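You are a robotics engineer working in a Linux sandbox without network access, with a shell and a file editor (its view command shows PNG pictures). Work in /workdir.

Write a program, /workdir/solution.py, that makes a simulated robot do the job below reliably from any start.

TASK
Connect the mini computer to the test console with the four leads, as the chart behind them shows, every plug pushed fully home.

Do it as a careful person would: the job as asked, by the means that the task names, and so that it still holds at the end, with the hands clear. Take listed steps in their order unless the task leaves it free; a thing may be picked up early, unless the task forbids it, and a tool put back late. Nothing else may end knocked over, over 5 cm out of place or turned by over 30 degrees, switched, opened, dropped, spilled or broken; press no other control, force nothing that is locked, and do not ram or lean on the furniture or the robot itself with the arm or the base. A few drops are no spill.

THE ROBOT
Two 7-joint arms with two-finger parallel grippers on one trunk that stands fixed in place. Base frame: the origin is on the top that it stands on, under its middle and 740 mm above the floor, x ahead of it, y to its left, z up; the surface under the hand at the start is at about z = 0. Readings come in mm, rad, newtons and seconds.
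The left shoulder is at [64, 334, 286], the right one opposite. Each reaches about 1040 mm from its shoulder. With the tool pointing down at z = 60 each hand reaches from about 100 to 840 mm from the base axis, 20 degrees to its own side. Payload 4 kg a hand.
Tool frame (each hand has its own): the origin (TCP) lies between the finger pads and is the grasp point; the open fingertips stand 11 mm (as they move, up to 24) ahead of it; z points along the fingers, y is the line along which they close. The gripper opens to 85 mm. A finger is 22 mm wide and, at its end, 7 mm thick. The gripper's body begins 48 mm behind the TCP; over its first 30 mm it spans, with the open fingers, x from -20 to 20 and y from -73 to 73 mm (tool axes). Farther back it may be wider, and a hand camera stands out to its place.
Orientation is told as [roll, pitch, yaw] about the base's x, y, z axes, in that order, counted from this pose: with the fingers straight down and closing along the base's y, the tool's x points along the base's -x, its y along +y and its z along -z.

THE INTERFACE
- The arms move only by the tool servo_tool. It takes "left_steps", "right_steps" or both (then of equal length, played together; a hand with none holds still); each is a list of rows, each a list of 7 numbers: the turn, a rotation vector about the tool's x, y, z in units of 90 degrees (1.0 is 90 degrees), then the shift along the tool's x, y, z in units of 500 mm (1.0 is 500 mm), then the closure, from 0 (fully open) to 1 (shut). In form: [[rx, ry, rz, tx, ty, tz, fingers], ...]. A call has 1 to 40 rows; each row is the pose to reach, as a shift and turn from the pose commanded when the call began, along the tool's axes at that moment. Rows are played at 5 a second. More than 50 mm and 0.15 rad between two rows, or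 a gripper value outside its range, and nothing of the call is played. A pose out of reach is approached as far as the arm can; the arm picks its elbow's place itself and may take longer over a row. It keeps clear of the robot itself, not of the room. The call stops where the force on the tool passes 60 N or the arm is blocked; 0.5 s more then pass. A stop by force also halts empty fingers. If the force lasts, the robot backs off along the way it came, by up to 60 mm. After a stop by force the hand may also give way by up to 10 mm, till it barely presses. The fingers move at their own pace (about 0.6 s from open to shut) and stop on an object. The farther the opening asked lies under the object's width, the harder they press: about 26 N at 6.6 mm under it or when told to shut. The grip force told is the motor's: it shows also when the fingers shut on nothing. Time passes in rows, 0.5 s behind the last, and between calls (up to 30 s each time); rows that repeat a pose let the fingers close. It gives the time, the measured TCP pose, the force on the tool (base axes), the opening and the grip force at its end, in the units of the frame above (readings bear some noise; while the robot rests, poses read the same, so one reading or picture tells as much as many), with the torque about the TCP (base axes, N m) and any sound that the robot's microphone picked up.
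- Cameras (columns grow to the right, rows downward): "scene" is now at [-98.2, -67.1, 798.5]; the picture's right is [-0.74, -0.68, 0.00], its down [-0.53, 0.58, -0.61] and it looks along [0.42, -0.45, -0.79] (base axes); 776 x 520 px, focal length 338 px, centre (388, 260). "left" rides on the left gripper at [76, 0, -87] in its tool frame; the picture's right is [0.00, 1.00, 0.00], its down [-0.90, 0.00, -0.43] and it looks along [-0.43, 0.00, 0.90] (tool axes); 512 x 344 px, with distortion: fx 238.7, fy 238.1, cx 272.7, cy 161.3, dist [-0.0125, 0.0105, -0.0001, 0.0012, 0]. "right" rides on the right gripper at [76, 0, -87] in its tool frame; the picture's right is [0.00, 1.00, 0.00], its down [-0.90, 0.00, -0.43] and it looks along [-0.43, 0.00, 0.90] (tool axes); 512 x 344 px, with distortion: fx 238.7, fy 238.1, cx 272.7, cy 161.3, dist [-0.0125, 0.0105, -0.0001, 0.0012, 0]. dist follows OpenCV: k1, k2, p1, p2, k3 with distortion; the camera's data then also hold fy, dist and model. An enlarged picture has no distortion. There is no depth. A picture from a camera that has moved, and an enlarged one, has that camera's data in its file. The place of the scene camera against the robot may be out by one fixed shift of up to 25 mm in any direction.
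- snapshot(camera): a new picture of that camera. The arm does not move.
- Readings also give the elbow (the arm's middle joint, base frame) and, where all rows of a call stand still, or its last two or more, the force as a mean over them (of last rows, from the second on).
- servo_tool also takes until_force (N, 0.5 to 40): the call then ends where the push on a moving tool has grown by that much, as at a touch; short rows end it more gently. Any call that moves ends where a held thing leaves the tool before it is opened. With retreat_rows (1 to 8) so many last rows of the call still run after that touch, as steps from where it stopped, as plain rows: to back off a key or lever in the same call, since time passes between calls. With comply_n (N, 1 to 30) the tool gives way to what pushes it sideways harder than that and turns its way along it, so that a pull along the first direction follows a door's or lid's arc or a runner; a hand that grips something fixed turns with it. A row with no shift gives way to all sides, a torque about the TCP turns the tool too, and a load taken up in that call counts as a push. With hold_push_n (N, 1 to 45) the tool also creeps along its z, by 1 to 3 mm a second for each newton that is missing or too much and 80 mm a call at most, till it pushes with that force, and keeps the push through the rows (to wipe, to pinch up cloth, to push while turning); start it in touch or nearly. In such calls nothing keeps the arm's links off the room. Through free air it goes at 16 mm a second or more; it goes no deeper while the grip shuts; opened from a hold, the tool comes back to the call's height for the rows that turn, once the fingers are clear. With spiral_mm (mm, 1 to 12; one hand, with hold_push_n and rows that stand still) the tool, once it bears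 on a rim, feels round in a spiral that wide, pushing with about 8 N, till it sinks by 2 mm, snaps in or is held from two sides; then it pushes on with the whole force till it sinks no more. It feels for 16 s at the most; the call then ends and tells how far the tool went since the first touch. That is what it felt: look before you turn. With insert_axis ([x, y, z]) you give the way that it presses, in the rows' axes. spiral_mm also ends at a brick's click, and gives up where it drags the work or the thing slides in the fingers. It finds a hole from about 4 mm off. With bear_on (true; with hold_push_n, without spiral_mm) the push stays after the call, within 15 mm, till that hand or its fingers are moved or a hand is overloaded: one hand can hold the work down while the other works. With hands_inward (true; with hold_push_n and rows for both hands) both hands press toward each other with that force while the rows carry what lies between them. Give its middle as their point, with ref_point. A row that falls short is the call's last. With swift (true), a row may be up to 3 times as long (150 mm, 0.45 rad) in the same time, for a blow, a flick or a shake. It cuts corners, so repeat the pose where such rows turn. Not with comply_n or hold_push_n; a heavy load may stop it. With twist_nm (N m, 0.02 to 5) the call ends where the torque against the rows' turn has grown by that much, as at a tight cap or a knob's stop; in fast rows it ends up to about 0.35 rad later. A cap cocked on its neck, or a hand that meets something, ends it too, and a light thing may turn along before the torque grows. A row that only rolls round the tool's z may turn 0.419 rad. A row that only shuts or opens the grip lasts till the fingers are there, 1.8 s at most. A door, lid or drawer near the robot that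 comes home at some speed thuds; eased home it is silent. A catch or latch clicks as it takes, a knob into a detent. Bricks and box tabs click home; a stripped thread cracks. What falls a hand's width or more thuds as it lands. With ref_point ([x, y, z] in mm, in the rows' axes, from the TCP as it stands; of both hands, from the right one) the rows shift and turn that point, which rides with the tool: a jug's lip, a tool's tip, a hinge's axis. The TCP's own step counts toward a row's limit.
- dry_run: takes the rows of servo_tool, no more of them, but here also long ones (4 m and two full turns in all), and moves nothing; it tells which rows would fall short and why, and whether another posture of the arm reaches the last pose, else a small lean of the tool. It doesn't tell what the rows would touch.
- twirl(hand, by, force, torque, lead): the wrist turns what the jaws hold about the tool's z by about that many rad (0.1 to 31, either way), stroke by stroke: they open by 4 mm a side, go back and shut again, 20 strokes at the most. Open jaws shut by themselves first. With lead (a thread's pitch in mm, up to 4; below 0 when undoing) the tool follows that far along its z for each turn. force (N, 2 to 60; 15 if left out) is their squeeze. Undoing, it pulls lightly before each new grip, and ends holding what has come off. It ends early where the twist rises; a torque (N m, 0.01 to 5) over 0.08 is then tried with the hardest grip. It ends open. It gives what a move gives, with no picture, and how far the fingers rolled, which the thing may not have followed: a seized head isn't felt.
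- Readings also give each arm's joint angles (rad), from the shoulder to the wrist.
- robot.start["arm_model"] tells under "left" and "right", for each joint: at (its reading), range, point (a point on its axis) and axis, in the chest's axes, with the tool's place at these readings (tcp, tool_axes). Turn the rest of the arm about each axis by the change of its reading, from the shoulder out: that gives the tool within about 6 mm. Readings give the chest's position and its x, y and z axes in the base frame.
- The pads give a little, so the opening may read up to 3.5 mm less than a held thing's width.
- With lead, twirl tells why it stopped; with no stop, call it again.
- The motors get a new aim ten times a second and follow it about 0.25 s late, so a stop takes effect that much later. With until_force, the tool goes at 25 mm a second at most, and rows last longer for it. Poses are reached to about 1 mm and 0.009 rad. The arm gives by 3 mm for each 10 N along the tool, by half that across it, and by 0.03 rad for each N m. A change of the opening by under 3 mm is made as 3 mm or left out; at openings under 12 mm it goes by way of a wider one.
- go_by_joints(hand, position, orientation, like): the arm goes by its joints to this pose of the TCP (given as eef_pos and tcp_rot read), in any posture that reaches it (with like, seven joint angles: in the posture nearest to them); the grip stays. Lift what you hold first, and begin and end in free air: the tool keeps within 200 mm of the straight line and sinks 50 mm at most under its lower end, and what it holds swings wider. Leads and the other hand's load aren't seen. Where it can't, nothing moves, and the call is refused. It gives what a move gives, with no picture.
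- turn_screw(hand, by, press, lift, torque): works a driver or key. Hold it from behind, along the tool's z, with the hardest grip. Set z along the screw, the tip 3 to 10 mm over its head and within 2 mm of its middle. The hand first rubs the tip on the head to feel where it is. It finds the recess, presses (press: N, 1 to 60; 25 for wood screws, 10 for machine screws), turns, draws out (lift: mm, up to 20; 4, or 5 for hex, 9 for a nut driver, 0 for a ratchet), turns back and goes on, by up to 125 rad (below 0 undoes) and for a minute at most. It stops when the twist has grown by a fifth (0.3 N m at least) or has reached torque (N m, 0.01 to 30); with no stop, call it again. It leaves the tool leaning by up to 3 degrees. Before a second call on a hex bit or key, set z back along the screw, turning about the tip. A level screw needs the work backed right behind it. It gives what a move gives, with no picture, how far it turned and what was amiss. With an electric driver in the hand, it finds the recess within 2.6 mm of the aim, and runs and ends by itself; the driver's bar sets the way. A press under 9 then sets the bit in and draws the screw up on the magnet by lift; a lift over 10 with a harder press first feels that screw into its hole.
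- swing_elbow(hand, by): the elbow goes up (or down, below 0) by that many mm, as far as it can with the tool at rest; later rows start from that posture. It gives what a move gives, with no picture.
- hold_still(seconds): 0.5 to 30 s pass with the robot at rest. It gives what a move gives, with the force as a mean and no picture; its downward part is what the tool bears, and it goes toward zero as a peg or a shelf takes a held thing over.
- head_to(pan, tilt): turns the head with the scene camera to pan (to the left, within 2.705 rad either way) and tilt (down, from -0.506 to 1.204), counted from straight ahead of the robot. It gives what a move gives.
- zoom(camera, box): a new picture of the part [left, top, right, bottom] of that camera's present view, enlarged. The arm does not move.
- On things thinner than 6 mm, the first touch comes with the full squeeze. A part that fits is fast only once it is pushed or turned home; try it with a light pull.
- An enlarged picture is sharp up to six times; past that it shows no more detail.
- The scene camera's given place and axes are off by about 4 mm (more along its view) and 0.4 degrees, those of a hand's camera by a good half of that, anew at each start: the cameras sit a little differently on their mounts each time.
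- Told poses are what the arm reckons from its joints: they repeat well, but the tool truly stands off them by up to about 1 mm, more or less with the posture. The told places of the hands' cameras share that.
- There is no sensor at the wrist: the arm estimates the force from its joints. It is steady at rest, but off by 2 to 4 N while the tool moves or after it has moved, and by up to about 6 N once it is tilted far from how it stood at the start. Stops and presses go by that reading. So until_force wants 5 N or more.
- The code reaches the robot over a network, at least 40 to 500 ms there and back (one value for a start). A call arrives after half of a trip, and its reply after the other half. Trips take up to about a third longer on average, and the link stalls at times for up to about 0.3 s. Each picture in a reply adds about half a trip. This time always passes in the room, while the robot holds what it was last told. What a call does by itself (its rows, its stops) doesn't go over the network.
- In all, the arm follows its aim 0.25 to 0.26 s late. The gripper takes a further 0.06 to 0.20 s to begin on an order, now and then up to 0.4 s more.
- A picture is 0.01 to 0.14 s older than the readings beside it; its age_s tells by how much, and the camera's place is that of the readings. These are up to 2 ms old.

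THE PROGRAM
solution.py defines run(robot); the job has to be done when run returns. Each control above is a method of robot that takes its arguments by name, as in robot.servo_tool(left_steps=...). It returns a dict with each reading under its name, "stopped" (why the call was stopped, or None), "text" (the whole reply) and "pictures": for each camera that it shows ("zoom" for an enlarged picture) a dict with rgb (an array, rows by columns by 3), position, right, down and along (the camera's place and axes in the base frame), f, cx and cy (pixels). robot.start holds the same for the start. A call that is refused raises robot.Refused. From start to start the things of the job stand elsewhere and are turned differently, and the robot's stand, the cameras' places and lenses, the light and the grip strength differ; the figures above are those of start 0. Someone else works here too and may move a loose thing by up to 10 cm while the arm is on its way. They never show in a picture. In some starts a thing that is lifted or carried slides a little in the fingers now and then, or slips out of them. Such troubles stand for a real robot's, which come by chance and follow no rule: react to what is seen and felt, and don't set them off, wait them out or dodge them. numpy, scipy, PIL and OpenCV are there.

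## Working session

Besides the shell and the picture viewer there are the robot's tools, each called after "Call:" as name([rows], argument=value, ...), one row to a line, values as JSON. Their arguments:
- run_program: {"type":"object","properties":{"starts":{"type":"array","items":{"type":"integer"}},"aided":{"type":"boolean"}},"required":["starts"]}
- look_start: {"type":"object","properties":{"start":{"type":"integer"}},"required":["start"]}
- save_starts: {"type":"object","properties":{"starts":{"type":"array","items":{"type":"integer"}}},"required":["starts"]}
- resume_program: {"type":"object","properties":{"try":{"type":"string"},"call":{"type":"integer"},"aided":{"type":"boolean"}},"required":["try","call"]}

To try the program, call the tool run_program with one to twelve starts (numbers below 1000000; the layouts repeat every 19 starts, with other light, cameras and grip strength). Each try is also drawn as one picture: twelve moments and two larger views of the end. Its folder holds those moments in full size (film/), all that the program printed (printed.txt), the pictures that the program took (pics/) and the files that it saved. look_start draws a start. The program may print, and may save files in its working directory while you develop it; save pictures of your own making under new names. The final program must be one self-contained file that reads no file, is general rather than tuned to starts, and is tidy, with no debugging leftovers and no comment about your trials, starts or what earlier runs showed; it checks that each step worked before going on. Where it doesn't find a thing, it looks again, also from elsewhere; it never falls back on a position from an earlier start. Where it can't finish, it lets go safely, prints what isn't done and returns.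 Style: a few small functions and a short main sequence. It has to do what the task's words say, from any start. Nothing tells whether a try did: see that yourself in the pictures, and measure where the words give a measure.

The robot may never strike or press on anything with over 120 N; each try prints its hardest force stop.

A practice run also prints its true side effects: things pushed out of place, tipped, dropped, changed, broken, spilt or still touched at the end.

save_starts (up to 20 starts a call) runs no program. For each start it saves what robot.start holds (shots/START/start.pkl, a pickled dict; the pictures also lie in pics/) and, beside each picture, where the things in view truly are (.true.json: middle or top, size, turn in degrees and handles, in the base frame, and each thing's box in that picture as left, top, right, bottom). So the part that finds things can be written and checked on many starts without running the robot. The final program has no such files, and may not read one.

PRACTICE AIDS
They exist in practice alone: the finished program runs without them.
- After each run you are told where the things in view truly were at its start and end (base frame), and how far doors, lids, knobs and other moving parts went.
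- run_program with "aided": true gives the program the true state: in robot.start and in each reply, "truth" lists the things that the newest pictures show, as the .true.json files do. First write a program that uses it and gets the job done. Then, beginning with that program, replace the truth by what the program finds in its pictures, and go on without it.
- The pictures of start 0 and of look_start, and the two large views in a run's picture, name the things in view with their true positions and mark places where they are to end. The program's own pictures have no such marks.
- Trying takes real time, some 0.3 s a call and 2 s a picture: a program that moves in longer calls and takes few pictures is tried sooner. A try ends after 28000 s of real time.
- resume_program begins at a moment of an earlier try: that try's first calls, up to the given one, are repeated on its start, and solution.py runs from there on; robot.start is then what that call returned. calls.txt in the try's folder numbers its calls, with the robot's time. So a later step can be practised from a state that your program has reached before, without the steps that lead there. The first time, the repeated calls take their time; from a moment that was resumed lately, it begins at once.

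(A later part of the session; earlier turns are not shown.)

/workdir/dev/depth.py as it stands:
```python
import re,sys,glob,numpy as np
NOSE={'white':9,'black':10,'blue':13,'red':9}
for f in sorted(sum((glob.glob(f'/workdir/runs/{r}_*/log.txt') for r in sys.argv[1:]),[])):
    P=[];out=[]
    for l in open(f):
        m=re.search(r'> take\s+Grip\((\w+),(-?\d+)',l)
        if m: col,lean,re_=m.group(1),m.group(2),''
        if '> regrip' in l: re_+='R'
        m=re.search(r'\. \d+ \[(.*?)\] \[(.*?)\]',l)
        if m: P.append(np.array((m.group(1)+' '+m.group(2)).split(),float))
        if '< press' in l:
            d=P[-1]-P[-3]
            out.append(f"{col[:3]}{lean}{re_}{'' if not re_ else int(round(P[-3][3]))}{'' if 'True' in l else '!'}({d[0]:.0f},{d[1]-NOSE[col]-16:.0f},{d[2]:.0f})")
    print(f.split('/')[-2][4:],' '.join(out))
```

```bash
cd /workdir && sed -n 420,962p dev/src.py | head -280
```

```text
        points = np.array([(-out, -right, 0) for out in outs for right in rights]) @ level(pose[3]).T
        y, x, _ = np.rint(local(self.corner, pose[:3] + points)).astype(int).T
        return sum(taken[y.clip(0, 359), x.clip(0, 639)].mean() for other, taken in self.taken.items()
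                   if other != colour) * np.ptp(outs) * np.ptp(rights)

    def footprint(self, colour):
        """Where a lead is in the way of the fingertips. The fingers are thicker at a plug's height."""
        taken, half = np.uint8(self.seen[colour] > 0.6), PLUGS[colour][0] / 2 + 5
        for pose in self.plugs[colour]:
            corners = [at(pose, *corner) for corner in ((-24, -half), (-24, half), (16, half), (16, -half))]
            cv2.fillConvexPoly(taken, np.int32(local(self.corner, np.array(corners))[:, 1::-1]), 1)
        return taken


class Grip:
    """A way to hold a plug: the pads a little behind its middle, the tool leaning back over the cable.

    The open fingers leave the gaps on its left and right.
    """

    def __init__(self, colour, lean, gaps=(5, 5), by_cable=False):
        width, height = (CABLE, CABLE) if by_cable else PLUGS[colour][:2]
        self.colour, self.lean, self.gaps, self.width = colour, lean, gaps, width
        self.opening, self.back = width + sum(gaps), 4 + max(0, -0.35 * lean)
        tip = np.array([-self.back, (gaps[0] - gaps[1]) / 2, 1 + 11 * abs(np.sin(np.radians(lean))) - height / 2])
        self.offset = tip - FINGER * tool(0, lean)[:, 2]

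    def at(self, pose, out=0.0, up=0.0, roll=0.0):
        """The tool's pose for a plug at this pose, drawn back, raised and rolled about its axis by so much."""
        return at(pose, out, 0, up) + tool(pose[3], 0, roll) @ DOWN @ self.offset, tool(pose[3], self.lean, roll)

    def crowd(self, table, pose):
        """How many square mm of other leads the open fingers would come down on or take in."""
        outs = self.back + np.linspace(-11, 11, 12)
        return sum(table.covered(self.colour, pose, outs, sign * (self.width / 2 + np.linspace(1, gap + 9, 7)))
                   for sign, gap in zip((-1, 1), self.gaps))


# ---------------------------------------------------------------- the hand

class Hand:
    """The right arm with its gripper and its camera."""

    def __init__(self, robot):
        self.robot, self.state, self.lens = robot, robot.start, robot.start['pictures']['right']
        self.opening, self.holding, self.boxes, self.mount = OPEN, None, [], np.zeros(6)
        self.aim = place, axes = self.pose()
        self.eye = axes.T @ (self.lens['position'] - place)
        self.sight = axes.T @ np.column_stack([self.lens[key] for key in ('right', 'down', 'along')])

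    def pose(self):
        turn = Rotation.from_euler('xyz', self.state['right_tcp_rot'])
        return np.array(self.state['right_eef_pos']), turn.as_matrix() @ DOWN

    def fits(self, pose, opening, gap, slack=0):
        """Whether the arm reaches a pose with slack to spare, and the gripper stays clear by gap."""
        place, axes = pose
        reach = np.linalg.norm(place - WRIST * axes[:, 2] - SHOULDER)
        if not NEAREST + slack < reach < FARTHEST - slack or (heading(-axes[:, 0]) + 72) % 360 > 292:
            return False
        outside = gripper_points(opening)
        points = place + outside @ axes.T
        return points[outside[:, 2] < -10, 2].min() > 12 and all(box.distance(points) > gap for box in self.boxes)

    def play(self, poses, step=40, **stops):
        """Takes the hand's aim through the poses in straight lines; False if a stop cut that short.

        In a touch the arm gives, so an aim beyond the touch is a push of about 2 N a mm.
        """
        path = [pose for start, end in zip([self.aim] + poses, poses) for pose in between(start, end, step)]
        for first in range(0, len(path), 38):
            (place, axes), part = self.aim, path[first:first + 38]
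            rows = [[*Rotation.from_matrix(axes.T @ turned).as_rotvec() / (np.pi / 2),
                     *axes.T @ (point - place) / 500, 1 - self.opening / OPEN] for point, turned in part]
            self.state = self.robot.servo_tool(right_steps=rows + rows[-1:], **stops)
            self.aim = self.pose() if self.state['stopped'] else part[-1]
            if self.state['stopped']:
                return False
        return True

    def move(self, *poses, step=40, **stops):
        """Goes through free air. What it misses the last pose by is made good on the next move."""
        for path in (poses, poses[-1:], poses[-1:]):
            if not self.play(list(path), step, **stops):
                raise Trouble('the hand was stopped on its way')
            miss = np.linalg.norm(self.pose()[0] - poses[-1][0])
            self.aim = blend(self.aim, self.pose(), 0.5 if miss < 1.5 else 1)
            if miss < 3:
                return
        raise Trouble('the hand did not reach its place')

    def shift(self, by, step=40, **stops):
        return self.play([(self.aim[0] + by, self.aim[1])], step, **stops)

    def travel(self, pose):
        """Goes to a pose through the air, higher up wherever the boxes or the arm's reach ask for it."""
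        path = [self.pose()] + between(self.pose(), pose, 15)
        opening = self.state['right_opening']
        lifts = [next((z for z in range(0, 260, 5) if self.fits((place + z * UP, axes), opening, 3, 2)), 0)
                 for place, axes in path]
        lifts[1:-1] = np.max([lifts[:-2], lifts[1:-1], lifts[2:]], 0)
        path = [(place + z * UP, axes) for (place, axes), z in zip(path, lifts)]
        self.move(*(path if any(lifts) else path[-1:]), **({'step': 15, 'until_force': 16} if self.holding else {}))

    def unwind(self):
        """In free air: turns the first and third joint back if they have wound up against each other."""
        first, _, third, *rest = self.state['right_joint angles']
        if abs(third) > 1.2:
            with suppress(self.robot.Refused):
                self.state = self.robot.go_by_joints(hand='right', position=list(self.state['right_eef_pos']),
                                                     orientation=list(self.state['right_tcp_rot']),
                                                     like=[first - third, 0.1, 0, *rest])
                self.aim = self.pose()

    def jaws(self, opening):
        """Opens or shuts the fingers and tells the gap between them."""
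        self.opening = opening
        self.state = self.robot.servo_tool(right_steps=[[0] * 6 + [1 - opening / OPEN]] * 4)
        return self.state['right_opening']

    def holds(self):
        """Whether the fingers stand as far apart as what they should hold is wide."""
        return bool(self.holding) and -2.9 < self.state['right_opening'] - self.holding.width < 1.5

    def loosen(self):
        """Lets go for a moment, so that what it holds settles on the table."""
        loose = 1 - (self.state['right_opening'] + 4) / OPEN
        self.state = self.robot.servo_tool(right_steps=[[0] * 6 + [loose]] + [[0] * 6 + [1]] * 3)

    def press(self, point, way):
        """Pushes a point of what it holds along a way, feeling round for a hole; True at a snap."""
        place, axes = self.aim
        self.state = self.robot.servo_tool(right_steps=[[0] * 6 + [1]] * 5, hold_push_n=26, spiral_mm=4,
                                           insert_axis=(way @ axes).tolist(), ref_point=((point - place) @ axes).tolist())
        self.aim = self.pose()
        return 'snap' in str(self.state.get('heard'))

    def view(self, target, axes, distance):
        """Brings the camera to so far from a target, which then shows below the fingers."""
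        self.travel((target - axes @ (self.eye + distance * np.array([-0.276, 0, 0.961])), axes))

    def look(self, target, width):
        """An enlarged picture, so many mm wide, round a point."""
        place, axes = self.pose()
        ray, f = self.sight.T @ (axes.T @ (target - place) - self.eye), self.lens['f']
        size = np.array(self.lens['rgb'].shape[1::-1])
        half = size / 2 * np.clip(f * width / ray[2] / size[0], 1 / 6, 1)
        centre = np.clip(f * ray[:2] / ray[2] + (self.lens['cx'], self.lens['cy']), half, size - half)
        shot = self.robot.zoom(camera='right', box=np.r_[centre - half, centre + half].tolist())['pictures']['zoom']
        sight = np.column_stack([shot[key] for key in ('right', 'down', 'along')])
        return Picture(shot['rgb'], shot['position'] + axes @ self.mount[:3],
                       Rotation.from_rotvec(axes @ self.mount[3:]).as_matrix() @ sight,
                       shot['f'], shot['cx'], shot['cy'])


# ---------------------------------------------------------------- getting ready

def overlook(hand, place):
    """Takes the open hand to where its camera sees both boxes and the table in front of them."""
    if hand.opening < OPEN and hand.fits(hand.pose(), OPEN, 3):
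        hand.jaws(OPEN)
    hand.travel((at(place, 235, 0, 342), tool(place[3], 6)))
    if hand.opening < OPEN:
        hand.jaws(OPEN)
    hand.unwind()


def spot_boxes(hand, boxes, around):
    """Looks for both faces from above a pose; True if it found them."""
    try:
        overlook(hand, around)
    except Trouble:
        return False
    pictures = [(hand.look(at(around, 0, right, 30), 400), shifted(around, 0, right)) for right in (-106, 106)]
    rows = [(picture, row) for picture, near in pictures for row in vent_rows(picture, near)]
    fits = [[fit_face(picture, row, box.pattern) for picture, row in rows] for box in boxes]
    pairs = [pair for pair in product(*fits) if np.linalg.norm(pair[0][1][:2] - pair[1][1][:2]) > 180]
    best = max(pairs, key=lambda pair: pair[0][0] + pair[1][0], default=[(0, None)])
    if any(score < box.least_score() for box, (score, _) in zip(boxes, best)):
        return False
    for box, (_, pose) in zip(boxes, best):
        box.pose = pose
    hand.boxes = boxes
    return True


def find_boxes(hand, boxes):
    """Searches the arm's side of the table, from the middle of its reach outwards."""
    ahead = np.r_[SHOULDER[:2], 0, 45]
    lookouts = [shifted(ahead, out, right, 0, turn) for turn in (0, -40, 40) for out in (-200, -80)
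                for right in (320, 400, 240)]
    for around in ([middle(boxes)] if hand.boxes else []) + lookouts:
        if spot_boxes(hand, boxes, around) and spot_boxes(hand, boxes, middle(boxes)):
            return
    raise Trouble('the computer and the console were not found')


def inspect(hand, box, turn=0, lean=35, roll=0, distance=240):
    """A close picture of a box's face, in which the box has been measured anew."""
    hand.view(at(box.pose, up=30), tool(box.pose[3] + turn, lean, roll), distance)
    picture = hand.look(at(box.pose, up=30), 240)
    if not box.follow(picture):
        raise Trouble(f'the {box.name} is not where it was')
    return picture


def calibrate(hand, box):
    """Finds how the camera sits on its mount: the shift and turn with which all views of a box agree."""
    rows, sides = [], []
    for view in ((0, 12, 0, 270), (-35, 30, 0, 230), (0, 35, -25, 230), (35, 30, 0, 230), (0, 45, 0, 170)):
        eye = inspect(hand, box, *view).eye
        axes = hand.pose()[1]
        rows.append(4 * np.hstack([axes, np.cross(axes.T, at(box.pose, up=20) - eye).T, -np.eye(3)]))
        sides.append(-4 * box.pose[:3])
    likely = np.diag([1 / 2] * 3 + [1 / np.radians(0.25)] * 3 + [0, 0, 1 / 1.5])
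    hand.mount += np.linalg.lstsq(np.vstack(rows + [likely]), np.hstack(sides + [np.zeros(9)]), rcond=None)[0][:6]


def push_back(hand, box):
    """Eases a box back against the rail behind it, which then bears the push of the plugs."""
    for out, roll, lean, right in product((22, 56), (0, 22), (24, 16, 32), (0, 17, -17)):
        axes = tool(box.pose[3], lean, roll)
        place = at(box.pose, out, right, 24) - FINGER * axes[:, 2]
        if all(hand.fits((place + up * UP, axes), 0, 4, 4) for up in (0, 20, 45, 70)):
            hand.travel((place + 70 * UP, axes))
            hand.jaws(0)
            hand.move((place, axes), step=15, until_force=12)
            ahead = level(box.pose[3])[:, 0]
            hand.shift((out + 90) * ahead, 3, until_force=23)
            hand.shift(-out * ahead, 10)
            hand.shift(80 * UP)
            return


def read_chart(hand, boxes):
    """Learns from the chart behind the boxes which socket each lead belongs in."""
    place = middle(boxes)
    for out, right, width in ((110, 0, 600), (160, 0, 720), (110, 60, 720), (110, -60, 720), (200, 0, 1000)):
        hand.travel((at(place, out, right, 330), tool(place[3], 68)))
        picture = hand.look(at(place, -240, 0, 260), width)
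        for view in chart_views(picture):
            certainty, wanted = read_view(view, boxes)
            if certainty > 0.7:
                for box, sockets in zip(boxes, wanted):
                    box.wanted = sockets
                return
    raise Trouble('the chart could not be read')


def prepare(hand, boxes):
    find_boxes(hand, boxes)
    calibrate(hand, boxes[1])
    for box in boxes:
        inspect(hand, box)
        box.learn(inspect(hand, box))
    read_chart(hand, boxes)


def locate(hand, boxes):
    """Measures both boxes anew, and sees whether their plugs are still in."""
    for _ in range(3):
        overlook(hand, middle(boxes))
        pictures = [hand.look(at(box.pose, up=30), 300) for box in boxes]
        if all(box.follow(picture) for box, picture in zip(boxes, pictures)):
            for box, picture in zip(boxes, pictures):
                box.check_plugs(picture)
            return
        find_boxes(hand, boxes)
    raise Trouble('the boxes cannot be made out')


def survey(hand, boxes):
    """Looks over the boxes, sees to it that they stand at the rail, and maps the leads."""
    locate(hand, boxes)
    for box in boxes:
        if box.backed is None or np.linalg.norm(box.pose[:2] - box.backed) > 8:
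            push_back(hand, box)
            locate(hand, boxes)
            box.backed = box.pose[:2]
    return Table([hand.look(at(middle(boxes), 150, right), 480) for right in (-130, 130)], boxes)
```

```bash
cd /workdir && sed -n 700,962p dev/src.py
```

```text
# ---------------------------------------------------------------- handling the plugs

def rolls_for(hand, grip, box):
    """The rolls at which the hand can push a plug home with this grip. Only a round plug may be rolled."""
    seat, (width, height, nose) = box.seat(grip.colour), PLUGS[grip.colour]
    return [roll for roll in (range(0, 46, 5) if width == height else [0])
            if hand.fits(grip.at(seat, roll=roll), width, 1.5, roll / 3)
            and hand.fits(grip.at(seat, nose + 8, roll=roll), width, 1, 2 + roll / 3)]


def leans_for(hand, colour, box):
    """The leans at which the hand can push this plug home, those with room to spare first."""
    leans = [lean for lean in LEANS if rolls_for(hand, Grip(colour, lean), box)]
    return sorted(leans, key=lambda lean: -sum(abs(other - lean) <= 4 for other in leans))


def choose_grip(hand, table, colour, pose, leans, by_cable=False):
    """The grip that reaches a plug clear of the boxes, with the least of the other leads in its way."""
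    grips = []
    for gaps in ((5, 5), (2.5, 5), (5, 2.5), (2.5, 2.5)):
        choices = (Grip(colour, lean, gaps, by_cable) for lean in leans + LEANS)
        grips += islice((grip for grip in choices if hand.fits(grip.at(pose), grip.opening, 3, 6)
                         and hand.fits(grip.at(pose, up=30), grip.opening, 3)), 1)
    return min(grips, key=lambda grip: grip.crowd(table, pose) // 8, default=None)


def check_hold(hand):
    if not hand.holds():
        raise Trouble('the lead is not in the fingers')


def grasp(hand, grip, pose):
    """Goes down over a plug or a cable till the fingertips touch, shuts the fingers and lifts it."""
    hand.play([grip.at(pose, up=-3.5)], 4, until_force=12)
    above = hand.pose()[0][2] - grip.at(pose, up=-1.3)[0][2]
    if above > 7:
        raise Trouble('the fingers came down on something')
    hand.move(grip.at(pose, up=above + 0.6), step=5)
    hand.jaws(0)
    grip.offset[1], hand.holding = 0, grip
    check_hold(hand)
    hand.move(grip.at(pose, up=55), step=12)
    check_hold(hand)


def take(hand, grip, pose):
    """Picks a plug up after a close look at it."""
    hand.travel(grip.at(pose, up=65))
    hand.jaws(grip.opening)
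    score, pose = fit_plug(hand.look(pose[:3], 110), grip.colour, pose)
    if score < 0.45 or not hand.fits(grip.at(pose), grip.opening, 0):
        raise Trouble('the plug is not where it was')
    hand.move(grip.at(pose, up=14), step=15, until_force=12)
    grasp(hand, grip, pose)


def free_place(hand, table, box, grip):
    """A bare place for the held plug that this grip reaches, where its cable bends it least."""
    anchor, side, places = table.other_end(grip.colour, box), table.side(box), []
    for out, right, turn in product(range(70, 231, 10), range(-150, 151, 10), range(0, 91, 15)):
        place = np.r_[at(table.middle, out, right, PLUGS[grip.colour][1] / 2), table.middle[3] - side * turn]
        chord = (place[:3] - anchor)[:2]
        slack = 1 - np.linalg.norm(chord) / LEAD
        if slack > 0.08 and side * right > side * local(table.middle, anchor)[1]:
            strain = abs(wrap(place[3] - heading(chord) - side * 120 * np.sqrt(slack)))
            crowd = table.covered(grip.colour, place, np.arange(-32, 41, 4), np.arange(-24, 25, 3))
            places.append((crowd + strain + 100 * slack + out / 4, place))
    for _, place in sorted(places, key=lambda place: place[0]):
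        if hand.fits(grip.at(place), grip.width + 8, 6, 3):
            return place
    raise Trouble('there is no place to lay the plug')


def lay_down(hand, place):
    """Lays down what the hand holds. The fingers open gradually, for the cable is springy."""
    grip = hand.holding
    hand.travel(grip.at(place, up=45))
    hand.play([grip.at(place, up=-1)], 5, until_force=8)
    hand.jaws(grip.width + 8)
    hand.holding = None


def clear_off(hand):
    """Lifts the hand off the table and opens it wide, so that nothing stays hanging in it."""
    hand.shift(max(0, 45 - hand.aim[0][2]) * UP, 8)
    if hand.fits(hand.aim, 50, 2):
        hand.jaws(50)
    hand.shift(max(0, 140 - hand.aim[0][2]) * UP, 15)


def regrip(hand, table, box):
    """Turns the held plug in the fingers to a lean that suits its socket, by pressing it flat on the table."""
    leans = leans_for(hand, hand.holding.colour, box)
    if not leans:
        raise Trouble('the socket cannot be reached')
    grip = Grip(hand.holding.colour, leans[0])
    place = free_place(hand, table, box, grip)
    hand.travel(grip.at(place, up=45))
    hand.move(grip.at(place, up=25), step=10, until_force=12)
    hand.play([grip.at(place, up=-7)], 2.5, until_force=30)
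    hand.holding = grip
    hand.move(grip.at(place, up=0.3), step=4)
    hand.loosen()
    hand.move(grip.at(place, up=55), step=12)
    check_hold(hand)


def plug_in(hand, box):
    """Takes the held plug to its socket and pushes it home; False if that needs a new grip."""
    grip = hand.holding
    rolls = rolls_for(hand, grip, box)
    if not rolls:
        return False
    seat, nose, roll = box.seat(grip.colour), PLUGS[grip.colour][2], rolls[0]
    hand.travel(grip.at(seat, nose + 70, 15, roll))
    hand.travel(grip.at(seat, nose + 20, 28, roll))
    check_hold(hand)
    if fit_face(hand.look(at(box.pose, up=30), 230), box.pose, box.pattern)[0] < box.least_score() / 2:
        raise Trouble(f'the {box.name} is not where it was')
    hand.move(grip.at(seat, nose + 16, 0, roll), step=8, until_force=12)
    hand.play([grip.at(seat, nose + 5, 0, roll)], 4, until_force=8)
    if not hand.press(at(seat, -14), level(seat[3])[:, 0]):
        hand.shift(at(seat, nose + 20) - seat[:3], 4)
        check_hold(hand)
        return False
    hand.jaws(grip.width + 4)
    hand.holding = None
    box.home.add(grip.colour)
    hand.shift(level(seat[3]) @ (-2, 0, 0) - 30 * tool(seat[3], 0, roll)[:, 2], 8)
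    hand.shift(at(seat, 25, 0, 70) - seat[:3])
    return True


def rake(hand, pose, box):
    """Draws a plug that lies too near a face for the gripper away from it, with shut fingertips."""
    out, right, _ = local(box.pose, at(pose, 19))
    start, end = max(14, out - 30), max(out + 8, 72 if box.name == 'console' else 52)
    for aside, roll, lean in product((0, -12, 12, -24, 24), (0, 22), (26, 14, 4, 34)):
        axes = tool(box.pose[3], lean, roll)
        height = 1.5 + 11 * abs(axes[2, 0]) + 7 * abs(axes[2, 1]) - box.pose[2]
        first, last = (at(box.pose, y, right + aside, height) - FINGER * axes[:, 2] for y in (start, end))
        above = first - 90 * axes[:, 2]
        if all(hand.fits((place, axes), 0, 2, 3) for place in (above, (above + first) / 2, first, last)):
            hand.travel((above, axes))
            hand.jaws(0)
            hand.move((first - 14 * axes[:, 2], axes), step=12, until_force=12)
            hand.play([(first, axes)], 3, until_force=8)
            hand.shift(last - first, 5, until_force=15)
            hand.shift((first - last) * 3 / (end - start) + 6 * UP, 5)
            hand.shift(-80 * axes[:, 2], 15)
            return
    raise Trouble('the plug cannot be reached')


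def tow(hand, table, colour, box, attempt):
    """Brings a plug that can't be seen or gripped out into the open, by its cable."""
    anchor, side = table.other_end(colour, box), table.side(box)
    target = shifted(table.middle, (170, 210, 130)[attempt % 3], 50 * side, 2.5)
    for pose in sorted(table.cable(colour), key=lambda pose: -np.linalg.norm(pose[:3] - anchor))[:40]:
        onward = pose[3] if level(pose[3])[:, 0] @ (pose[:3] - anchor) > 0 else pose[3] + 180
        turn = wrap(table.middle[3] - 80 * side - onward)
        for yaw in (pose[3], pose[3] + 180):
            start, end = np.r_[pose[:3], yaw], np.r_[target[:3], yaw + turn]
            leans = [lean for lean in LEANS if hand.fits(Grip(colour, lean, by_cable=True).at(end), 15, 6, 3)]
            grip = choose_grip(hand, table, colour, start, leans, by_cable=True)
            if grip and grip.lean in leans and grip.crowd(table, start) < 12:
                hand.travel(grip.at(start, up=50))
                hand.jaws(grip.opening + 4)
                hand.move(grip.at(start, up=12), step=15, until_force=12)
                grasp(hand, grip, start)
                hand.travel(grip.at(start, up=110))
                hand.travel(grip.at(end, up=80))
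                lay_down(hand, end)
                clear_off(hand)
                return
    raise Trouble('the cable cannot be reached')


def let_go(hand, table, box):
    """After a failed step: lays down whatever the hand holds and lifts the hand clear."""
    try:
        if hand.holds():
            hand.shift(hand.aim[1][:, 0] * (10, 10, 0), 5)
            hand.shift(max(0, 90 - hand.aim[0][2]) * UP, 12)
            lay_down(hand, free_place(hand, table, box, hand.holding))
    except Trouble as trouble:
        print(f'Letting go in the air: {trouble}')
    hand.jaws(hand.opening or max(12, hand.state['right_opening'] + 5))
    hand.holding = None
    clear_off(hand)


def plug(hand, table, box, grip, pose):
    """Picks a plug up and puts it into its socket."""
    take(hand, grip, pose)
    regrips = 0
    while not plug_in(hand, box):
        if regrips == 2:
            raise Trouble('the plug does not go in')
        regrip(hand, table, box)
        regrips += 1


def work_on(hand, table, colour, box, attempt, stuck):
    """Does the next thing for one end of a lead: plugs it in, or else moves it to a better place."""
    pose = table.plug_for(colour, box)
    if pose is not None and not stuck:
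        grip = choose_grip(hand, table, colour, pose, leans_for(hand, colour, box))
        near = min(table.boxes, key=lambda near: near.distance(pose[None, :3]))
        if grip:
            return plug(hand, table, box, grip, pose)
        if near.distance(pose[None, :3]) < 85 and attempt % 4 < 3:
            return rake(hand, pose, near)
    tow(hand, table, colour, box, attempt)


def next_end(hand, table, ends):
    """The first of the ends, or the one whose plug lies where that one would have to be raked."""
    pose = table.plug_for(*ends[0])
    if pose is not None and not choose_grip(hand, table, ends[0][0], pose, []):
        for colour, box in ends[1:]:
            other = table.plug_for(colour, box)
            if other is not None and np.linalg.norm(other[:2] - pose[:2]) < 85 and local(table.middle, other[:3])[0] < 110:
                if choose_grip(hand, table, colour, other, []):
                    return colour, box
    return ends[0]


def open_ends(boxes):
    return [(colour, box) for colour in PLUGS for box in boxes[::-1] if colour not in box.home]


def connect(hand, boxes):
    tried, failed = Counter(), Counter()
    while True:
        table = survey(hand, boxes)
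        ends = sorted((end for end in open_ends(boxes) if tried[end] < TRIES), key=lambda end: tried[end] // 6)
        if not ends:
            return
        colour, box = end = next_end(hand, table, ends)
        try:
            work_on(hand, table, colour, box, tried[end], stuck=failed[end] % 3 == 2)
            failed[end] = 0
        except Trouble as trouble:
            print(f'{colour} lead, {box.name}: {trouble}')
            let_go(hand, table, box)
            failed[end] += 1
        tried[end] += 1


def run(robot):
    hand, boxes = Hand(robot), [Box('computer'), Box('console')]
    try:
        prepare(hand, boxes)
        connect(hand, boxes)
    except (Trouble, robot.Refused) as trouble:
        print(f'Stopped: {trouble}')
    for colour, box in open_ends(boxes):
        print(f'Not done: the {colour} lead is not plugged into the {box.name}.')
    if not open_ends(boxes):
        print('All four leads are plugged in.')
```

```bash
cd /workdir && for d in runs/02[0-4]_start*; do echo -n "$d "; grep -m1 SURVEY $d/log.txt | sed 's/{.*//' | sed 's/.*mount//' | tr '\n' ' '; grep fit_face $d/log.txt | awk 'NR>=17 && NR<=25' | sed 's/.*(\(.*\)).*/\1/' | awk '{printf "%s ", $3}'; echo; done; python3 dev/depth.py 024
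```

```text
runs/020_start38  [-2.3  0.1  3.9]  4.9 3.6 3.3 3.5 2.6 1.5 1.6 1.4 1.5 
runs/020_start42  [ 0.8 -0.8 -1. ]  0.4 0.7 0.7 1.4 1.2 0.8 0.7 1.4 1.3 
runs/020_start45  [-1.3  0.7  3.2]  2.7 1.8 1.9 1.7 1.1 0.4 0.4 0.2 0.3 
runs/020_start50  [ 0.6  1.8 -2.8]  -1.5 -0.8 0.2 -1. -0.5 0.7 1. 1.3 1.3 
runs/021_start57  [-2.8  1.5  0.6]  1.6 0.3 2. 0.3 0.1 1.4 1.7 2. 2. 
runs/021_start61  [ 2.3 -0.8 -1.4]  -0.2 1.5 0.8 0.6 1.6 0.9 0.9 1. 0.5 
runs/021_start62  [ 1.3 -1.  -5.9]  -1.1 -1. -0.6 2.9 2.7 2.6 2.6 2.8 2.4 
runs/021_start66  [ 1.3 -2.3  1.3]  2.7 3. 2.1 3. 3.1 1.4 1.6 1.4 1.6 
runs/021_start69  [ 0.4 -0.1  1.9]  3.6 4. 3.3 3.5 3.4 1.5 1.3 1.7 1.9 
runs/021_start71  [ 2.  -0.6 -0.7]  1. 1.2 2. 1.1 0.9 1.3 1. 0.7 0.9 
runs/022_start61 
runs/023_start61 
runs/024_start58  [-0.7 -0.1 -4. ]  -0.7 -0.1 1.8 -0.5 0.1 3.9 3.7 2.9 3. 
runs/024_start59 9.9 9.9 9.3 9.7 8.6 1.7 
runs/024_start60  [0.4 0.7 1.7]  2.8 2.5 2.9 2.3 2.5 1.1 1.2 1.3 1.1 
runs/024_start63  [ 1.7 -1.  -2.5]  -1.9 -1.3 -1. -1. -0.3 1. 1.3 0.7 0.7 
runs/024_start64  [-0.1  1.2  3. ]  3.6 2.9 3.7 3.2 2.8 1.2 1.3 1.4 1.3 
runs/024_start65  [0.8 1.4 1.7]  3. 3.5 3.6 3.3 3. 1.1 0.9 1.5 1.1 
runs/024_start67  [-0.3 -1.  -0.5]  1.2 1.3 1.1 1.6 1.2 1.8 1.7 2.1 2. 
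start58 whi28!(4,-0,3) whi28R24(1,5,1) whi14(2,4,1) bla14(-1,3,1) bla20(1,6,0) blu22(1,2,1) blu14(0,4,0) red14(1,2,0) red14(0,7,0)
start59 
start60 whi24!(2,0,3) whi24R24(-0,4,1) whi14(0,0,1) bla14(0,-1,1) bla30(1,1,1) blu22(0,-1,2) blu14(1,1,2) red14(-0,-0,-1) red18R0(0,-1,-1)
start63 whi32(1,2,1) whi14(1,-1,1) bla14(0,-2,0) bla24(0,-1,1) blu22(0,-1,2) blu14(0,-2,1) red14(0,-1,0) red18R-8(1,1,1)
start64 whi24(7,14,2) whi14(-0,0,1) bla14(1,1,1) bla28(1,1,1) blu22(2,0,2) blu16(1,-0,2) red14(2,-0,1) red18R-8(-0,-0,1)
start65 whi24(7,23,2) whi14(-1,-1,1) bla14(-4,3,1) bla22(-0,-1,1) blu22(0,1,1) blu14(-1,-1,2) red14(-1,2,1) red16R-8!(0,-4,0) red16RR-8(1,-1,1)
start67 whi24(1,2,0) whi14(1,2,1) bla14(-1,0,2) bla18(1,1,1) blu22(1,1,2) blu14(1,1,2) red14(1,1,2) red14!(-4,-4,2) red14R14(-3,2,0)
```

```bash
cd /workdir && cat dev/lib.py dev/ed.py dev/sm.sh dev/depth.py dev/pp.py; cat runs/024_start59/printed.txt
```

```text
import sys, pickle, glob, time
sys.path.insert(0, '/workdir/dev')
from src import *
import src
np.set_printoptions(precision=1, suppress=True, linewidth=200)
U = np.array([1, -1, 0]) / np.sqrt(2); V = np.array([1, 1, 0]) / np.sqrt(2)
def w(p): return np.r_[p[:3] @ U, p[:3] @ V, p[2:]]
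def load(p):
    q = object.__new__(Picture); q.__dict__ = dict(p['pic']); q.rgb = q.rgb.astype(np.float32); q.grey = cv2.GaussianBlur(q.rgb.mean(2), (0, 0), 0.6)
    return q
def pics(run): return pickle.load(open(f'/workdir/runs/{run}/pics.pkl', 'rb'))
def boxes_of(p):
    out = []
    for b in p['boxes']:
        x = Box(b['name']); x.__dict__.update(b); out.append(x)
    return out
class Src:
    def __init__(s, path='/workdir/dev/src.py'): s.path=path; s.s=open(path).read()
    def rep(s,a,b,n=1):
        assert s.s.count(a)==n,(s.s.count(a),a)
        s.s=s.s.replace(a,b)
    def cut(s,a,b,new):
        i=s.s.index(a); j=s.s.index(b,i); s.s=s.s[:i]+new+s.s[j:]
    def save(s): open(s.path,'w').write(s.s)
#!/bin/sh
# short log
grep -E 'SURVEY|TROUBLE work|> take|> lay|> rake|> plug_in|< press|> regrip|> tow|NOTE' runs/$1/log.txt | sed -e "s/SURVEY mount \[[^]]*\]//" -e "s/'//g" -e 's/  */ /g' -e 's/\.[0-9]//g' -e 's/\. / /g' -e 's/\.\]/]/g' -e 's/[a-z]*: \[\],* *//g' -e 's/! TROUBLE work_on/!!/' | cut -c1-200
import re,sys,glob,numpy as np
NOSE={'white':9,'black':10,'blue':13,'red':9}
for f in sorted(sum((glob.glob(f'/workdir/runs/{r}_*/log.txt') for r in sys.argv[1:]),[])):
    P=[];out=[]
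    for l in open(f):
        m=re.search(r'> take\s+Grip\((\w+),(-?\d+)',l)
        if m: col,lean,re_=m.group(1),m.group(2),''
        if '> regrip' in l: re_+='R'
        m=re.search(r'\. \d+ \[(.*?)\] \[(.*?)\]',l)
        if m: P.append(np.array((m.group(1)+' '+m.group(2)).split(),float))
        if '< press' in l:
            d=P[-1]-P[-3]
            out.append(f"{col[:3]}{lean}{re_}{'' if not re_ else int(round(P[-3][3]))}{'' if 'True' in l else '!'}({d[0]:.0f},{d[1]-NOSE[col]-16:.0f},{d[2]:.0f})")
    print(f.split('/')[-2][4:],' '.join(out))
import sys, pickle, numpy as np, cv2
# pp.py run out cols scale by[:every] | n1,n2
P = pickle.load(open(f'runs/{sys.argv[1]}/pics.pkl','rb'))
cols, sc = int(sys.argv[3]), float(sys.argv[4])
sel = sys.argv[5]
if sel[0].isdigit():
    ns = [int(x) for x in sel.split(',')]; Q = [p for p in P if p['n'] in ns]
else:
    Q = [p for p in P if p['by'] == sel]
    if len(sys.argv) > 6: Q = Q[slice(*[int(x) if x else None for x in sys.argv[6].split(':')])]
ims = []
for p in Q:
    im = cv2.resize(p['pic']['rgb'][:, :, ::-1], None, fx=sc, fy=sc, interpolation=cv2.INTER_AREA if sc < 1 else cv2.INTER_CUBIC)
    im = np.ascontiguousarray(im[::-1, ::-1]); cv2.putText(im, str(p['n']), (4, 16), 0, 0.55, (0, 0, 255), 2); ims.append(im)
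h = max(i.shape[0] for i in ims); w = max(i.shape[1] for i in ims)
ims = [cv2.copyMakeBorder(i, 0, h - i.shape[0], 0, w - i.shape[1], 0) for i in ims]
while len(ims) % cols: ims.append(np.zeros_like(ims[0]))
cv2.imwrite(sys.argv[2], np.vstack([np.hstack(ims[k:k + cols]) for k in range(0, len(ims), cols)]))
print([(p['n'], p['by']) for p in Q], ims[0].shape)
Stopped: the computer is not where it was
Not done: the white lead is not plugged into the console.
Not done: the white lead is not plugged into the computer.
Not done: the black lead is not plugged into the console.
Not done: the black lead is not plugged into the computer.
Not done: the blue lead is not plugged into the console.
Not done: the blue lead is not plugged into the computer.
Not done: the red lead is not plugged into the console.
Not done: the red lead is not plugged into the computer.
calls 18 sim 21.1 cpu 3 blocked 0 regrips 0 rakes 0 tows 0 unwinds 0
```

```bash
cd /workdir && for s in 64 65; do echo == $s; awk '/> push_back/{f=1} f{print} /< press/{if(++c==1) exit}' runs/024_start$s/log.txt | grep -v fit_plug | cut -c1-150 | sed 's/ op .*q / q /' | head -48; done
```

```text
== 64
[29 32s] > push_back  computer
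[30 35s]    . 9 [496.8 -51.8 115.2] [23.9 22.2 45.1] F [ 1.2 -4.3  0. ] q [ -76   36  -46   -3 -104] 
[31 37s]    . 4 [497.  -52.  115.2] [23.8 22.1 45. ] F [ 1.3 -4.3  0. ] q [ -76   36  -46   -3 -104] 
[32 41s]    . 6 [496.7 -51.5  45.8] [23.9 22.2 44.9] F [-0.4 -2.5 -1.4] q [ -70   46  -38    0 -102] 
[33 44s]    . 39 [496.8 -38.7  46.1] [23.2 21.9 44.8] F [ 0.7 -4.7  1.3] q [ -68   46  -39    0 -106] {'stopped': 'stopped in row 9 (right
[34 45s]    . 4 [496.6 -60.2  46.2] [23.8 22.1 44.5] F [-0.1 -2.5 -1.1] q [ -72   46  -39    1 -103] 
[35 46s]    . 4 [497.2 -61.4 125.4] [23.8 22.1 44.5] F [ 0.2 -2.6 -0.5] q [ -79   34  -47   -4 -103] 
[36 49s]    . 4 [496.7 -61.4 126. ] [24.  22.  44.6] F [-0.  -4.1 -2.2] q [ -79   34  -47   -4 -103] 
[37 51s]    . 9 [ 581.  -265.2  339.8] [ 6.8  0.1 42.1] F [ 1.3 -1.4 -1.1] q [-108    4  -45   -3  -75] 
[38 52s]    . 2 [ 581.4 -260.8  341. ] [ 5.9 -0.2 42.7] F [ 1.1 -1.1 -1.4] q [-107    3  -46   -3  -75] 
[40 52s] < fit_face (0.96,[488.5 -19.    1.7  45. ])  [488.5 -20.1   1.5  45. ] 
[40 52s] < fit_face (0.98,[695.8 -32.3   0.3  39.9])  [695.8 -32.4   0.3  39.9] 
[40 52s] > push_back  console
[41 55s]    . 9 [693.  -63.8 115.6] [23.7  0.1 39.6] F [ 0.6 -0.8  0.5] q [ -74   38  -43    3 -104] 
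[42 58s]    . 4 [693.  -64.1 115.7] [23.7  0.1 39.6] F [ 0.6 -0.6  0.4] q [ -74   38  -43    3 -104] 
[43 62s]    . 6 [693.2 -63.4  45.9] [23.8  0.1 40.2] F [ 1.8 -1.5  0.3] q [ -70   47  -39   10 -106] 
[44 65s]    . 39 [694.3 -53.1  45.8] [23.7  0.  40. ] F [-0.1 -1.6  0.8] q [ -68   46  -38    8 -106] {'stopped': 'stopped in row 10 (righ
[45 66s]    . 4 [692.8 -74.2  45.6] [24.2  0.2 40. ] F [ 2.2 -0.5  0.3] q [ -72   47  -39    9 -103] 
[46 68s]    . 4 [692.3 -75.  125.9] [24.2  0.2 40. ] F [ 2.3 -1.6 -1.5] q [ -77   38  -45    4 -103] 
[47 70s]    . 4 [692.4 -75.2 125.6] [24.2  0.2 40. ] F [ 2.3 -1.3 -1. ] q [ -77   38  -45    4 -103] 
[48 72s]    . 9 [ 581.7 -261.9  340.7] [ 6.4 -0.3 42.3] F [ 2.1 -1.5 -0.4] q [-113    4  -52   -2  -76] 
[50 72s] < fit_face (0.97,[488.4 -18.8   1.2  45. ])  [488.5 -19.    1.7  45. ] 
[50 72s] < fit_face (0.98,[695.7 -32.4   0.4  39.9])  [695.8 -32.3   0.3  39.9] 
[52 72s] SURVEY mount [-0.1  1.2  3. ] {'white': ['[-180.2  -40.4    4.5  125.6]', '[162.1 -63.8   4.5 316.4]'], 'black': ['[-164.4 -129.9    5.5  134
[52 72s] > work_on   white console 0
[52 72s] > rake  [754.1 -89.4   4.5 316.4] console
[53 79s]    . 9 [ 731.4 -109.4  107.1] [25.8  0.5 40. ] F [ 0.9 -3.   0.2] q [-80  45 -44   6 -99] 
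[54 81s]    . 4 [ 731.4 -109.7  107.3] [25.8  0.4 40. ] F [ 0.8 -3.1  0.2] q [-80  44 -44   6 -99] 
[55 85s]    . 8 [736.9 -76.5  41. ] [26.  0. 40.] F [ 2.4 -2.   0.8] q [ -73   51  -40    9 -101] 
[56 87s]    . 6 [737.4 -69.9  28.1] [26.  0. 40.] F [ 1.2 -1.2  1.4] q [ -71   53  -39    9 -101] 
[57 90s]    . 11 [ 733.3 -118.1   28.4] [26.1  0.  40. ] F [ 2.5 -1.1  1.6] q [-78  53 -40  11 -98] 
[58 91s]    . 3 [ 733.  -115.4   34. ] [26.  0. 40.] F [ 1.6 -2.7  0.4] q [-78  53 -41  11 -98] 
[59 93s]    . 7 [ 729.9 -151.   106. ] [26.  0. 40.] F [ 0.3 -2.3 -0.2] q [-85  45 -45   6 -94] 
[60 95s]    . 4 [ 729.9 -150.8  105.8] [26.  0. 40.] F [ 0.3 -2.3  0.3] q [-86  46 -46   8 -95] 
[61 98s]    . 9 [ 580.8 -260.6  340.9] [ 6.1 -0.5 42.3] F [ 0.9 -2.1 -0.1] q [-115    4  -54   -2  -76] 
[63 98s] < fit_face (0.97,[488.2 -18.9   1.5  45. ])  [488.4 -18.8   1.2  45. ] 
[63 98s] < fit_face (0.98,[695.6 -32.4   0.3  39.9])  [695.7 -32.4   0.4  39.9] 
[65 98s] SURVEY mount [-0.1  1.2  3. ] {'white': ['[-180.4  -40.5    4.5  127. ]', '[161.1 -96.2   4.5 307.9]'], 'black': ['[-164.4 -129.9    5.5  134
[65 98s] > work_on   white console 1
[65 98s] > take  Grip(white,24,5/2.5) [ 753.1 -121.9    4.5  307.9]
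[66 105s]    . 14 [ 739.  -119.1   92.5] [ 23.9   0.  -51.8] F [ 3.3 -0.1 -0.2] q [ -15   29   21  -24 -176] 
[67 107s]    . 4 [ 738.9 -119.3   92.6] [ 23.9   0.  -51.8] F [ 3.2 -0.1 -0.1] q [ -15   29   21  -24 -176] 
[69 110s]    . 5 [ 739.1 -121.6   40.9] [ 23.9   0.  -55.5] F [2.5 0.1 0.5] q [ -21   37   11  -45 -160] 
[70 112s]    . 6 [ 739.7 -121.7   26.4] [ 24.1   0.1 -55.5] F [1.8 1.8 5.3] q [ -27   39    3  -52 -151] 
[71 113s]    . 2 [ 739.9 -121.3   28.5] [ 24.    0.  -55.4] F [ 1.2  0.6 -0.6] q [ -26   38    4  -53 -151] 
[72 115s]    . 4 [ 740.  -121.4   28.5] [ 24.    0.  -55.5] F [ 1.3  0.6 -0.4] q [ -26   38    4  -53 -151] 
[73 117s]    . 6 [ 739.6 -122.8   82.4] [ 24.    0.  -55.4] F [ 3.4  0.6 -2. ] q [  -8   32   30  -56 -149] 
[74 117s] > plug_in  console
== 65
[29 31s] > push_back  computer
[30 34s]    . 10 [497.5 -51.2 115. ] [24.  22.1 45.1] F [-0.6  1.7 -3. ] q [ -78   38  -50    0 -108] 
[31 36s]    . 4 [497.6 -51.4 115.1] [24.  22.1 45.1] F [-0.6  1.7 -2.9] q [ -78   38  -50    0 -108] 
[32 40s]    . 6 [497.9 -51.2  45.9] [24.  22.1 45.1] F [-0.7  1.   0.9] q [ -72   47  -41    5 -108] 
[33 42s]    . 39 [498.4 -38.2  46. ] [23.5 22.3 44.8] F [-1.8 -4.2 -0.5] q [ -69   47  -41    3 -109] {'stopped': 'stopped in row 9 (right
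[34 44s]    . 4 [498.2 -60.   45.9] [24.  21.9 44.9] F [-0.8  1.9 -1.3] q [ -73   47  -41    4 -106] 
[35 45s]    . 4 [497.4 -61.2 125.5] [24.  21.9 44.9] F [ 0.6  2.  -0.6] q [ -80   36  -50   -1 -106] 
[36 48s]    . 4 [497.4 -61.2 125.5] [24.  21.9 44.9] F [ 0.6  2.  -0.9] q [ -80   36  -50   -1 -106] 
[37 50s]    . 9 [ 584.5 -264.6  341. ] [ 6.8 -0.3 43.6] F [-0.6 -1.3 -0.7] q [-114    5  -53   -2  -75] 
[38 51s]    . 2 [ 587.3 -262.   341.7] [ 5.7  0.1 43. ] F [-1.8 -1.8 -0.5] q [-112    6  -53    0  -78] 
[40 51s] < fit_face (0.96,[489.8 -18.6   1.1  45. ])  [489.9 -19.8   1.3  45. ] 
[40 51s] < fit_face (0.97,[697.2 -33.9   1.2  41.9])  [697.2 -34.    1.3  41.9] 
[40 51s] > push_back  console
[41 54s]    . 9 [695.5 -66.  115.9] [23.8  0.  42. ] F [ 0.3 -0.6 -0.6] q [ -76   41  -47    9 -106] 
[42 56s]    . 4 [695.5 -66.3 115.9] [23.8 -0.1 42. ] F [ 0.3 -0.6 -0.5] q [ -76   41  -47    9 -106] 
[43 60s]    . 6 [695.7 -66.2  46.7] [23.8  0.  42.1] F [ 0.8  0.1 -0.6] q [ -71   48  -40   11 -105] 
[44 63s]    . 39 [696.9 -53.5  46.8] [23.4 -0.1 41.6] F [-2.7 -2.1 -2.1] q [ -69   47  -40   12 -108] {'stopped': 'stopped in row 11 (righ
[45 64s]    . 4 [695.4 -74.9  47. ] [23.9  0.  41.6] F [-1.8  1.5 -2.3] q [ -73   48  -41   12 -105] 
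[46 66s]    . 4 [695.2 -75.7 126.9] [23.8 -0.2 42. ] F [ 0.1 -0.4 -0.6] q [ -78   39  -48    8 -105] 
[47 68s]    . 4 [695.2 -75.7 126.8] [23.9 -0.2 42. ] F [ 0.2 -0.4 -0.7] q [ -78   39  -48    8 -105] 
[48 70s]    . 9 [ 587.  -264.9  339.4] [ 6.6 -0.2 43.7] F [ 0.3  1.6 -0.2] q [-116    6  -57    0  -77] 
[49 71s]    . 2 [ 587.2 -260.5  342.5] [ 6.   0.2 43.6] F [1.  0.1 0.3] q [-115    6  -57    0  -78] 
[51 71s] < fit_face (0.96,[489.8 -18.9   1.2  45. ])  [489.8 -18.6   1.1  45. ] 
[51 71s] < fit_face (0.97,[697.3 -34.    1.3  41.9])  [697.2 -33.9   1.2  41.9] 
[53 71s] SURVEY mount [0.8 1.4 1.7] {'white': ['[-188.6  -60.4    4.5  135.6]', '[154.1 -36.1   4.5 322.7]'], 'black': ['[-181.1 -170.1    5.5  138.3]
[53 71s] > work_on   white console 0
[53 71s] > rake  [747.7 -62.6   4.5 322.7] console
[54 77s]    . 9 [726.5 -99.3 108.4] [25.9  0.1 41.9] F [ 1.   0.4 -2.5] q [ -80   46  -48   10 -102] 
[55 80s]    . 4 [726.5 -99.7 108.5] [25.9  0.  41.8] F [ 0.9  0.5 -2.6] q [ -80   46  -48   10 -102] 
[56 84s]    . 8 [728.5 -66.3  40.7] [25.9  0.1 41.9] F [-1.5 -0.8  0.6] q [ -73   52  -42   13 -105] 
[57 85s]    . 6 [729.7 -64.3  35.3] [25.9  0.  41.8] F [-1.  -1.8  0.2] q [ -72   53  -41   13 -105] {'stopped': 'stopped in row 5 (right 
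[58 88s]    . 13 [ 726.1 -121.8   35.4] [26.   0.  41.8] F [-0.6  0.3 -1.7] q [-80  53 -42  13 -98] 
[59 90s]    . 3 [ 727.  -119.3   41.6] [25.9  0.  41.8] F [-1.  -1.7 -1.3] q [-80  52 -43  13 -99] 
[60 92s]    . 7 [ 724.4 -154.1  113. ] [26.   0.  41.8] F [-1.3  1.   0.2] q [-88  46 -49  11 -96] 
[61 94s]    . 4 [ 724.4 -154.2  113.1] [25.9  0.  41.8] F [-1.2  1.1  0.1] q [-88  46 -49  11 -96] 
[62 96s]    . 9 [ 586.5 -261.6  341.1] [ 6.3 -0.3 43.7] F [-0.4  0.5 -1.4] q [-120    7  -62    0  -78] 
[64 96s] < fit_face (0.96,[489.8 -18.8   1.1  44.9])  [489.8 -18.9   1.2  45. ] 
[64 96s] < fit_face (0.98,[697.2 -34.    1.2  41.9])  [697.3 -34.    1.3  41.9] 
[66 96s] SURVEY mount [0.8 1.4 1.7] {'white': ['[-188.4  -61.7    4.5  137.8]', '[154.5 -36.8   4.5 322.8]'], 'black': ['[-181.1 -170.5    5.5  138.3]
[66 96s] > work_on   white console 1
[66 96s] > rake  [748.  -63.1   4.5 322.8] console
[67 102s]    . 9 [ 726.6 -100.   108.3] [25.8  0.  41.9] F [-0.8 -0.5 -0.6] q [ -81   46  -48   11 -103] 
[68 105s]    . 4 [ 726.5 -100.   108.6] [26.1  0.1 41.9] F [-0.4 -0.3 -0.5] q [ -81   46  -49   11 -103] 
[69 109s]    . 8 [729.  -66.5  39.6] [26.1  0.1 41.9] F [-1.8 -0.7  0. ] q [ -73   53  -43   14 -105] 
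[70 110s]    . 6 [729.2 -64.1  35.6] [26.1  0.  41.9] F [-0.5  0.2  0.7] q [ -73   53  -42   14 -105] {'stopped': 'stopped in row 4 (right
[71 113s]    . 13 [ 726.2 -122.5   34.9] [26.2  0.1 41.9] F [-0.8  1.9 -0.6] q [-81  54 -43  14 -99] 
[72 115s]    . 3 [ 726.3 -118.6   41. ] [26.1  0.  41.9] F [-0.4  0.7 -0.5] q [-80  53 -43  14 -99] 
[73 117s]    . 7 [ 725.1 -154.   113.7] [26.1  0.  41.9] F [-2.1  1.1 -1.5] q [-88  46 -49  11 -96] 
```

```bash
cd /workdir && awk '/> calibrate/{f=1} f{print} /read_chart/{exit}' runs/024_start58/log.txt | grep fit_face | cut -c1-100; ls runs/024_start58; grep -n 'press' runs/024_start58/log.txt | head -3
```

```text
[8 10s] < fit_face (0.78,[751.9  31.2  -0.7  45.7])  [750.   31.6  -1.3  45.4] 
[10 13s] < fit_face (0.76,[752.8  32.5  -0.1  45.8])  [751.9  31.2  -0.7  45.7] 
[12 16s] < fit_face (0.76,[753.1  34.1   1.8  45.8])  [752.8  32.5  -0.1  45.8] 
[14 19s] < fit_face (0.76,[750.9  31.5  -0.5  45.6])  [753.1  34.1   1.8  45.8] 
[16 22s] < fit_face (0.78,[751.8  32.6   0.1  45.8])  [750.9  31.5  -0.5  45.6] 
[18 24s] < fit_face (0.82,[539.9  30.    3.9  45.9])  [537.6  28.6   0.2  45.5] 
[20 26s] < fit_face (0.82,[540.   30.1   3.7  46. ])  [539.9  30.    3.9  45.9] 
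[22 29s] < fit_face (0.77,[751.6  29.9   2.9  45.9])  [751.8  32.6   0.1  45.8] 
[24 31s] < fit_face (0.77,[751.4  29.9   3.   45.9])  [751.6  29.9   2.9  45.9] 
calls.txt
film
film.png
log.txt
pics
pics.pkl
printed.txt
solution.py
95:[69 136s] < press False   
112:[86 172s] < press True   
145:[111 218s] < press True   
```

```bash
cd /workdir && for d in runs/0*_start*; do [ -f $d/log.txt ] || continue; f=$(grep -A12 'def push_back' $d/solution.py | grep -o 'ahead, 3, until_force=[0-9]*' | head -1); python3 - "$d" "$f" <<'E'
import sys,re
d,f=sys.argv[1:]
L=open(d+'/log.txt').read().split('\n')
out=[]
for i,l in enumerate(L):
    if '> push_back' in l:
        name=l.split()[-1]
        fs=[x for x in L[i:i+25] if '< fit_face' in x][:2]
        if len(fs)==2:
            m=re.findall(r'\[([-\d\. ]+)\]',fs[name=='console'].split('fit_face')[1])
            a,b=[[float(x) for x in t.split()] for t in m[:2]]
            if abs(a[1]-b[1])>2.5 or abs(a[3]-45)>1.5: out.append(f'{name[:4]} v{b[1]:.0f}/{b[3]:.0f}->{a[1]:.0f}/{a[3]:.0f}')
if out: print(d[5:],f[-2:],out)
E
done 2>/dev/null | tail -40
```

```text
009_start41 14 ['cons v46/58->49/52']
010_start38 14 ['cons v18/56->18/54']
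010_start40 14 ['cons v45/58->49/52']
010_start42 14 ['cons v-1/60->18/59']
010_start45 14 ['comp v-32/40->-32/40', 'cons v-22/35->-18/39']
010_start55 14 ['cons v36/39->40/44']
017_start38 13 ['comp v6/46->9/46', 'comp v24/49->24/48']
017_start45 13 ['cons v-32/40->-32/40', 'cons v-24/42->-24/42']
020_start38 13 ['comp v6/46->9/46']
020_start45 13 ['cons v-31/40->-31/40']
021_start57 13 ['comp v27/47->27/47']
021_start62 13 ['comp v9/44->12/44', 'cons v14/43->15/43', 'cons v28/47->28/47', 'comp v24/49->24/49']
021_start66 13 ['cons v22/42->22/42']
021_start71 13 ['cons v12/39->12/39', 'cons v20/42->20/42']
024_start64 23 ['cons v-32/40->-32/40', 'cons v-23/43->-23/43']
024_start65 23 ['cons v-34/42->-34/42']
```

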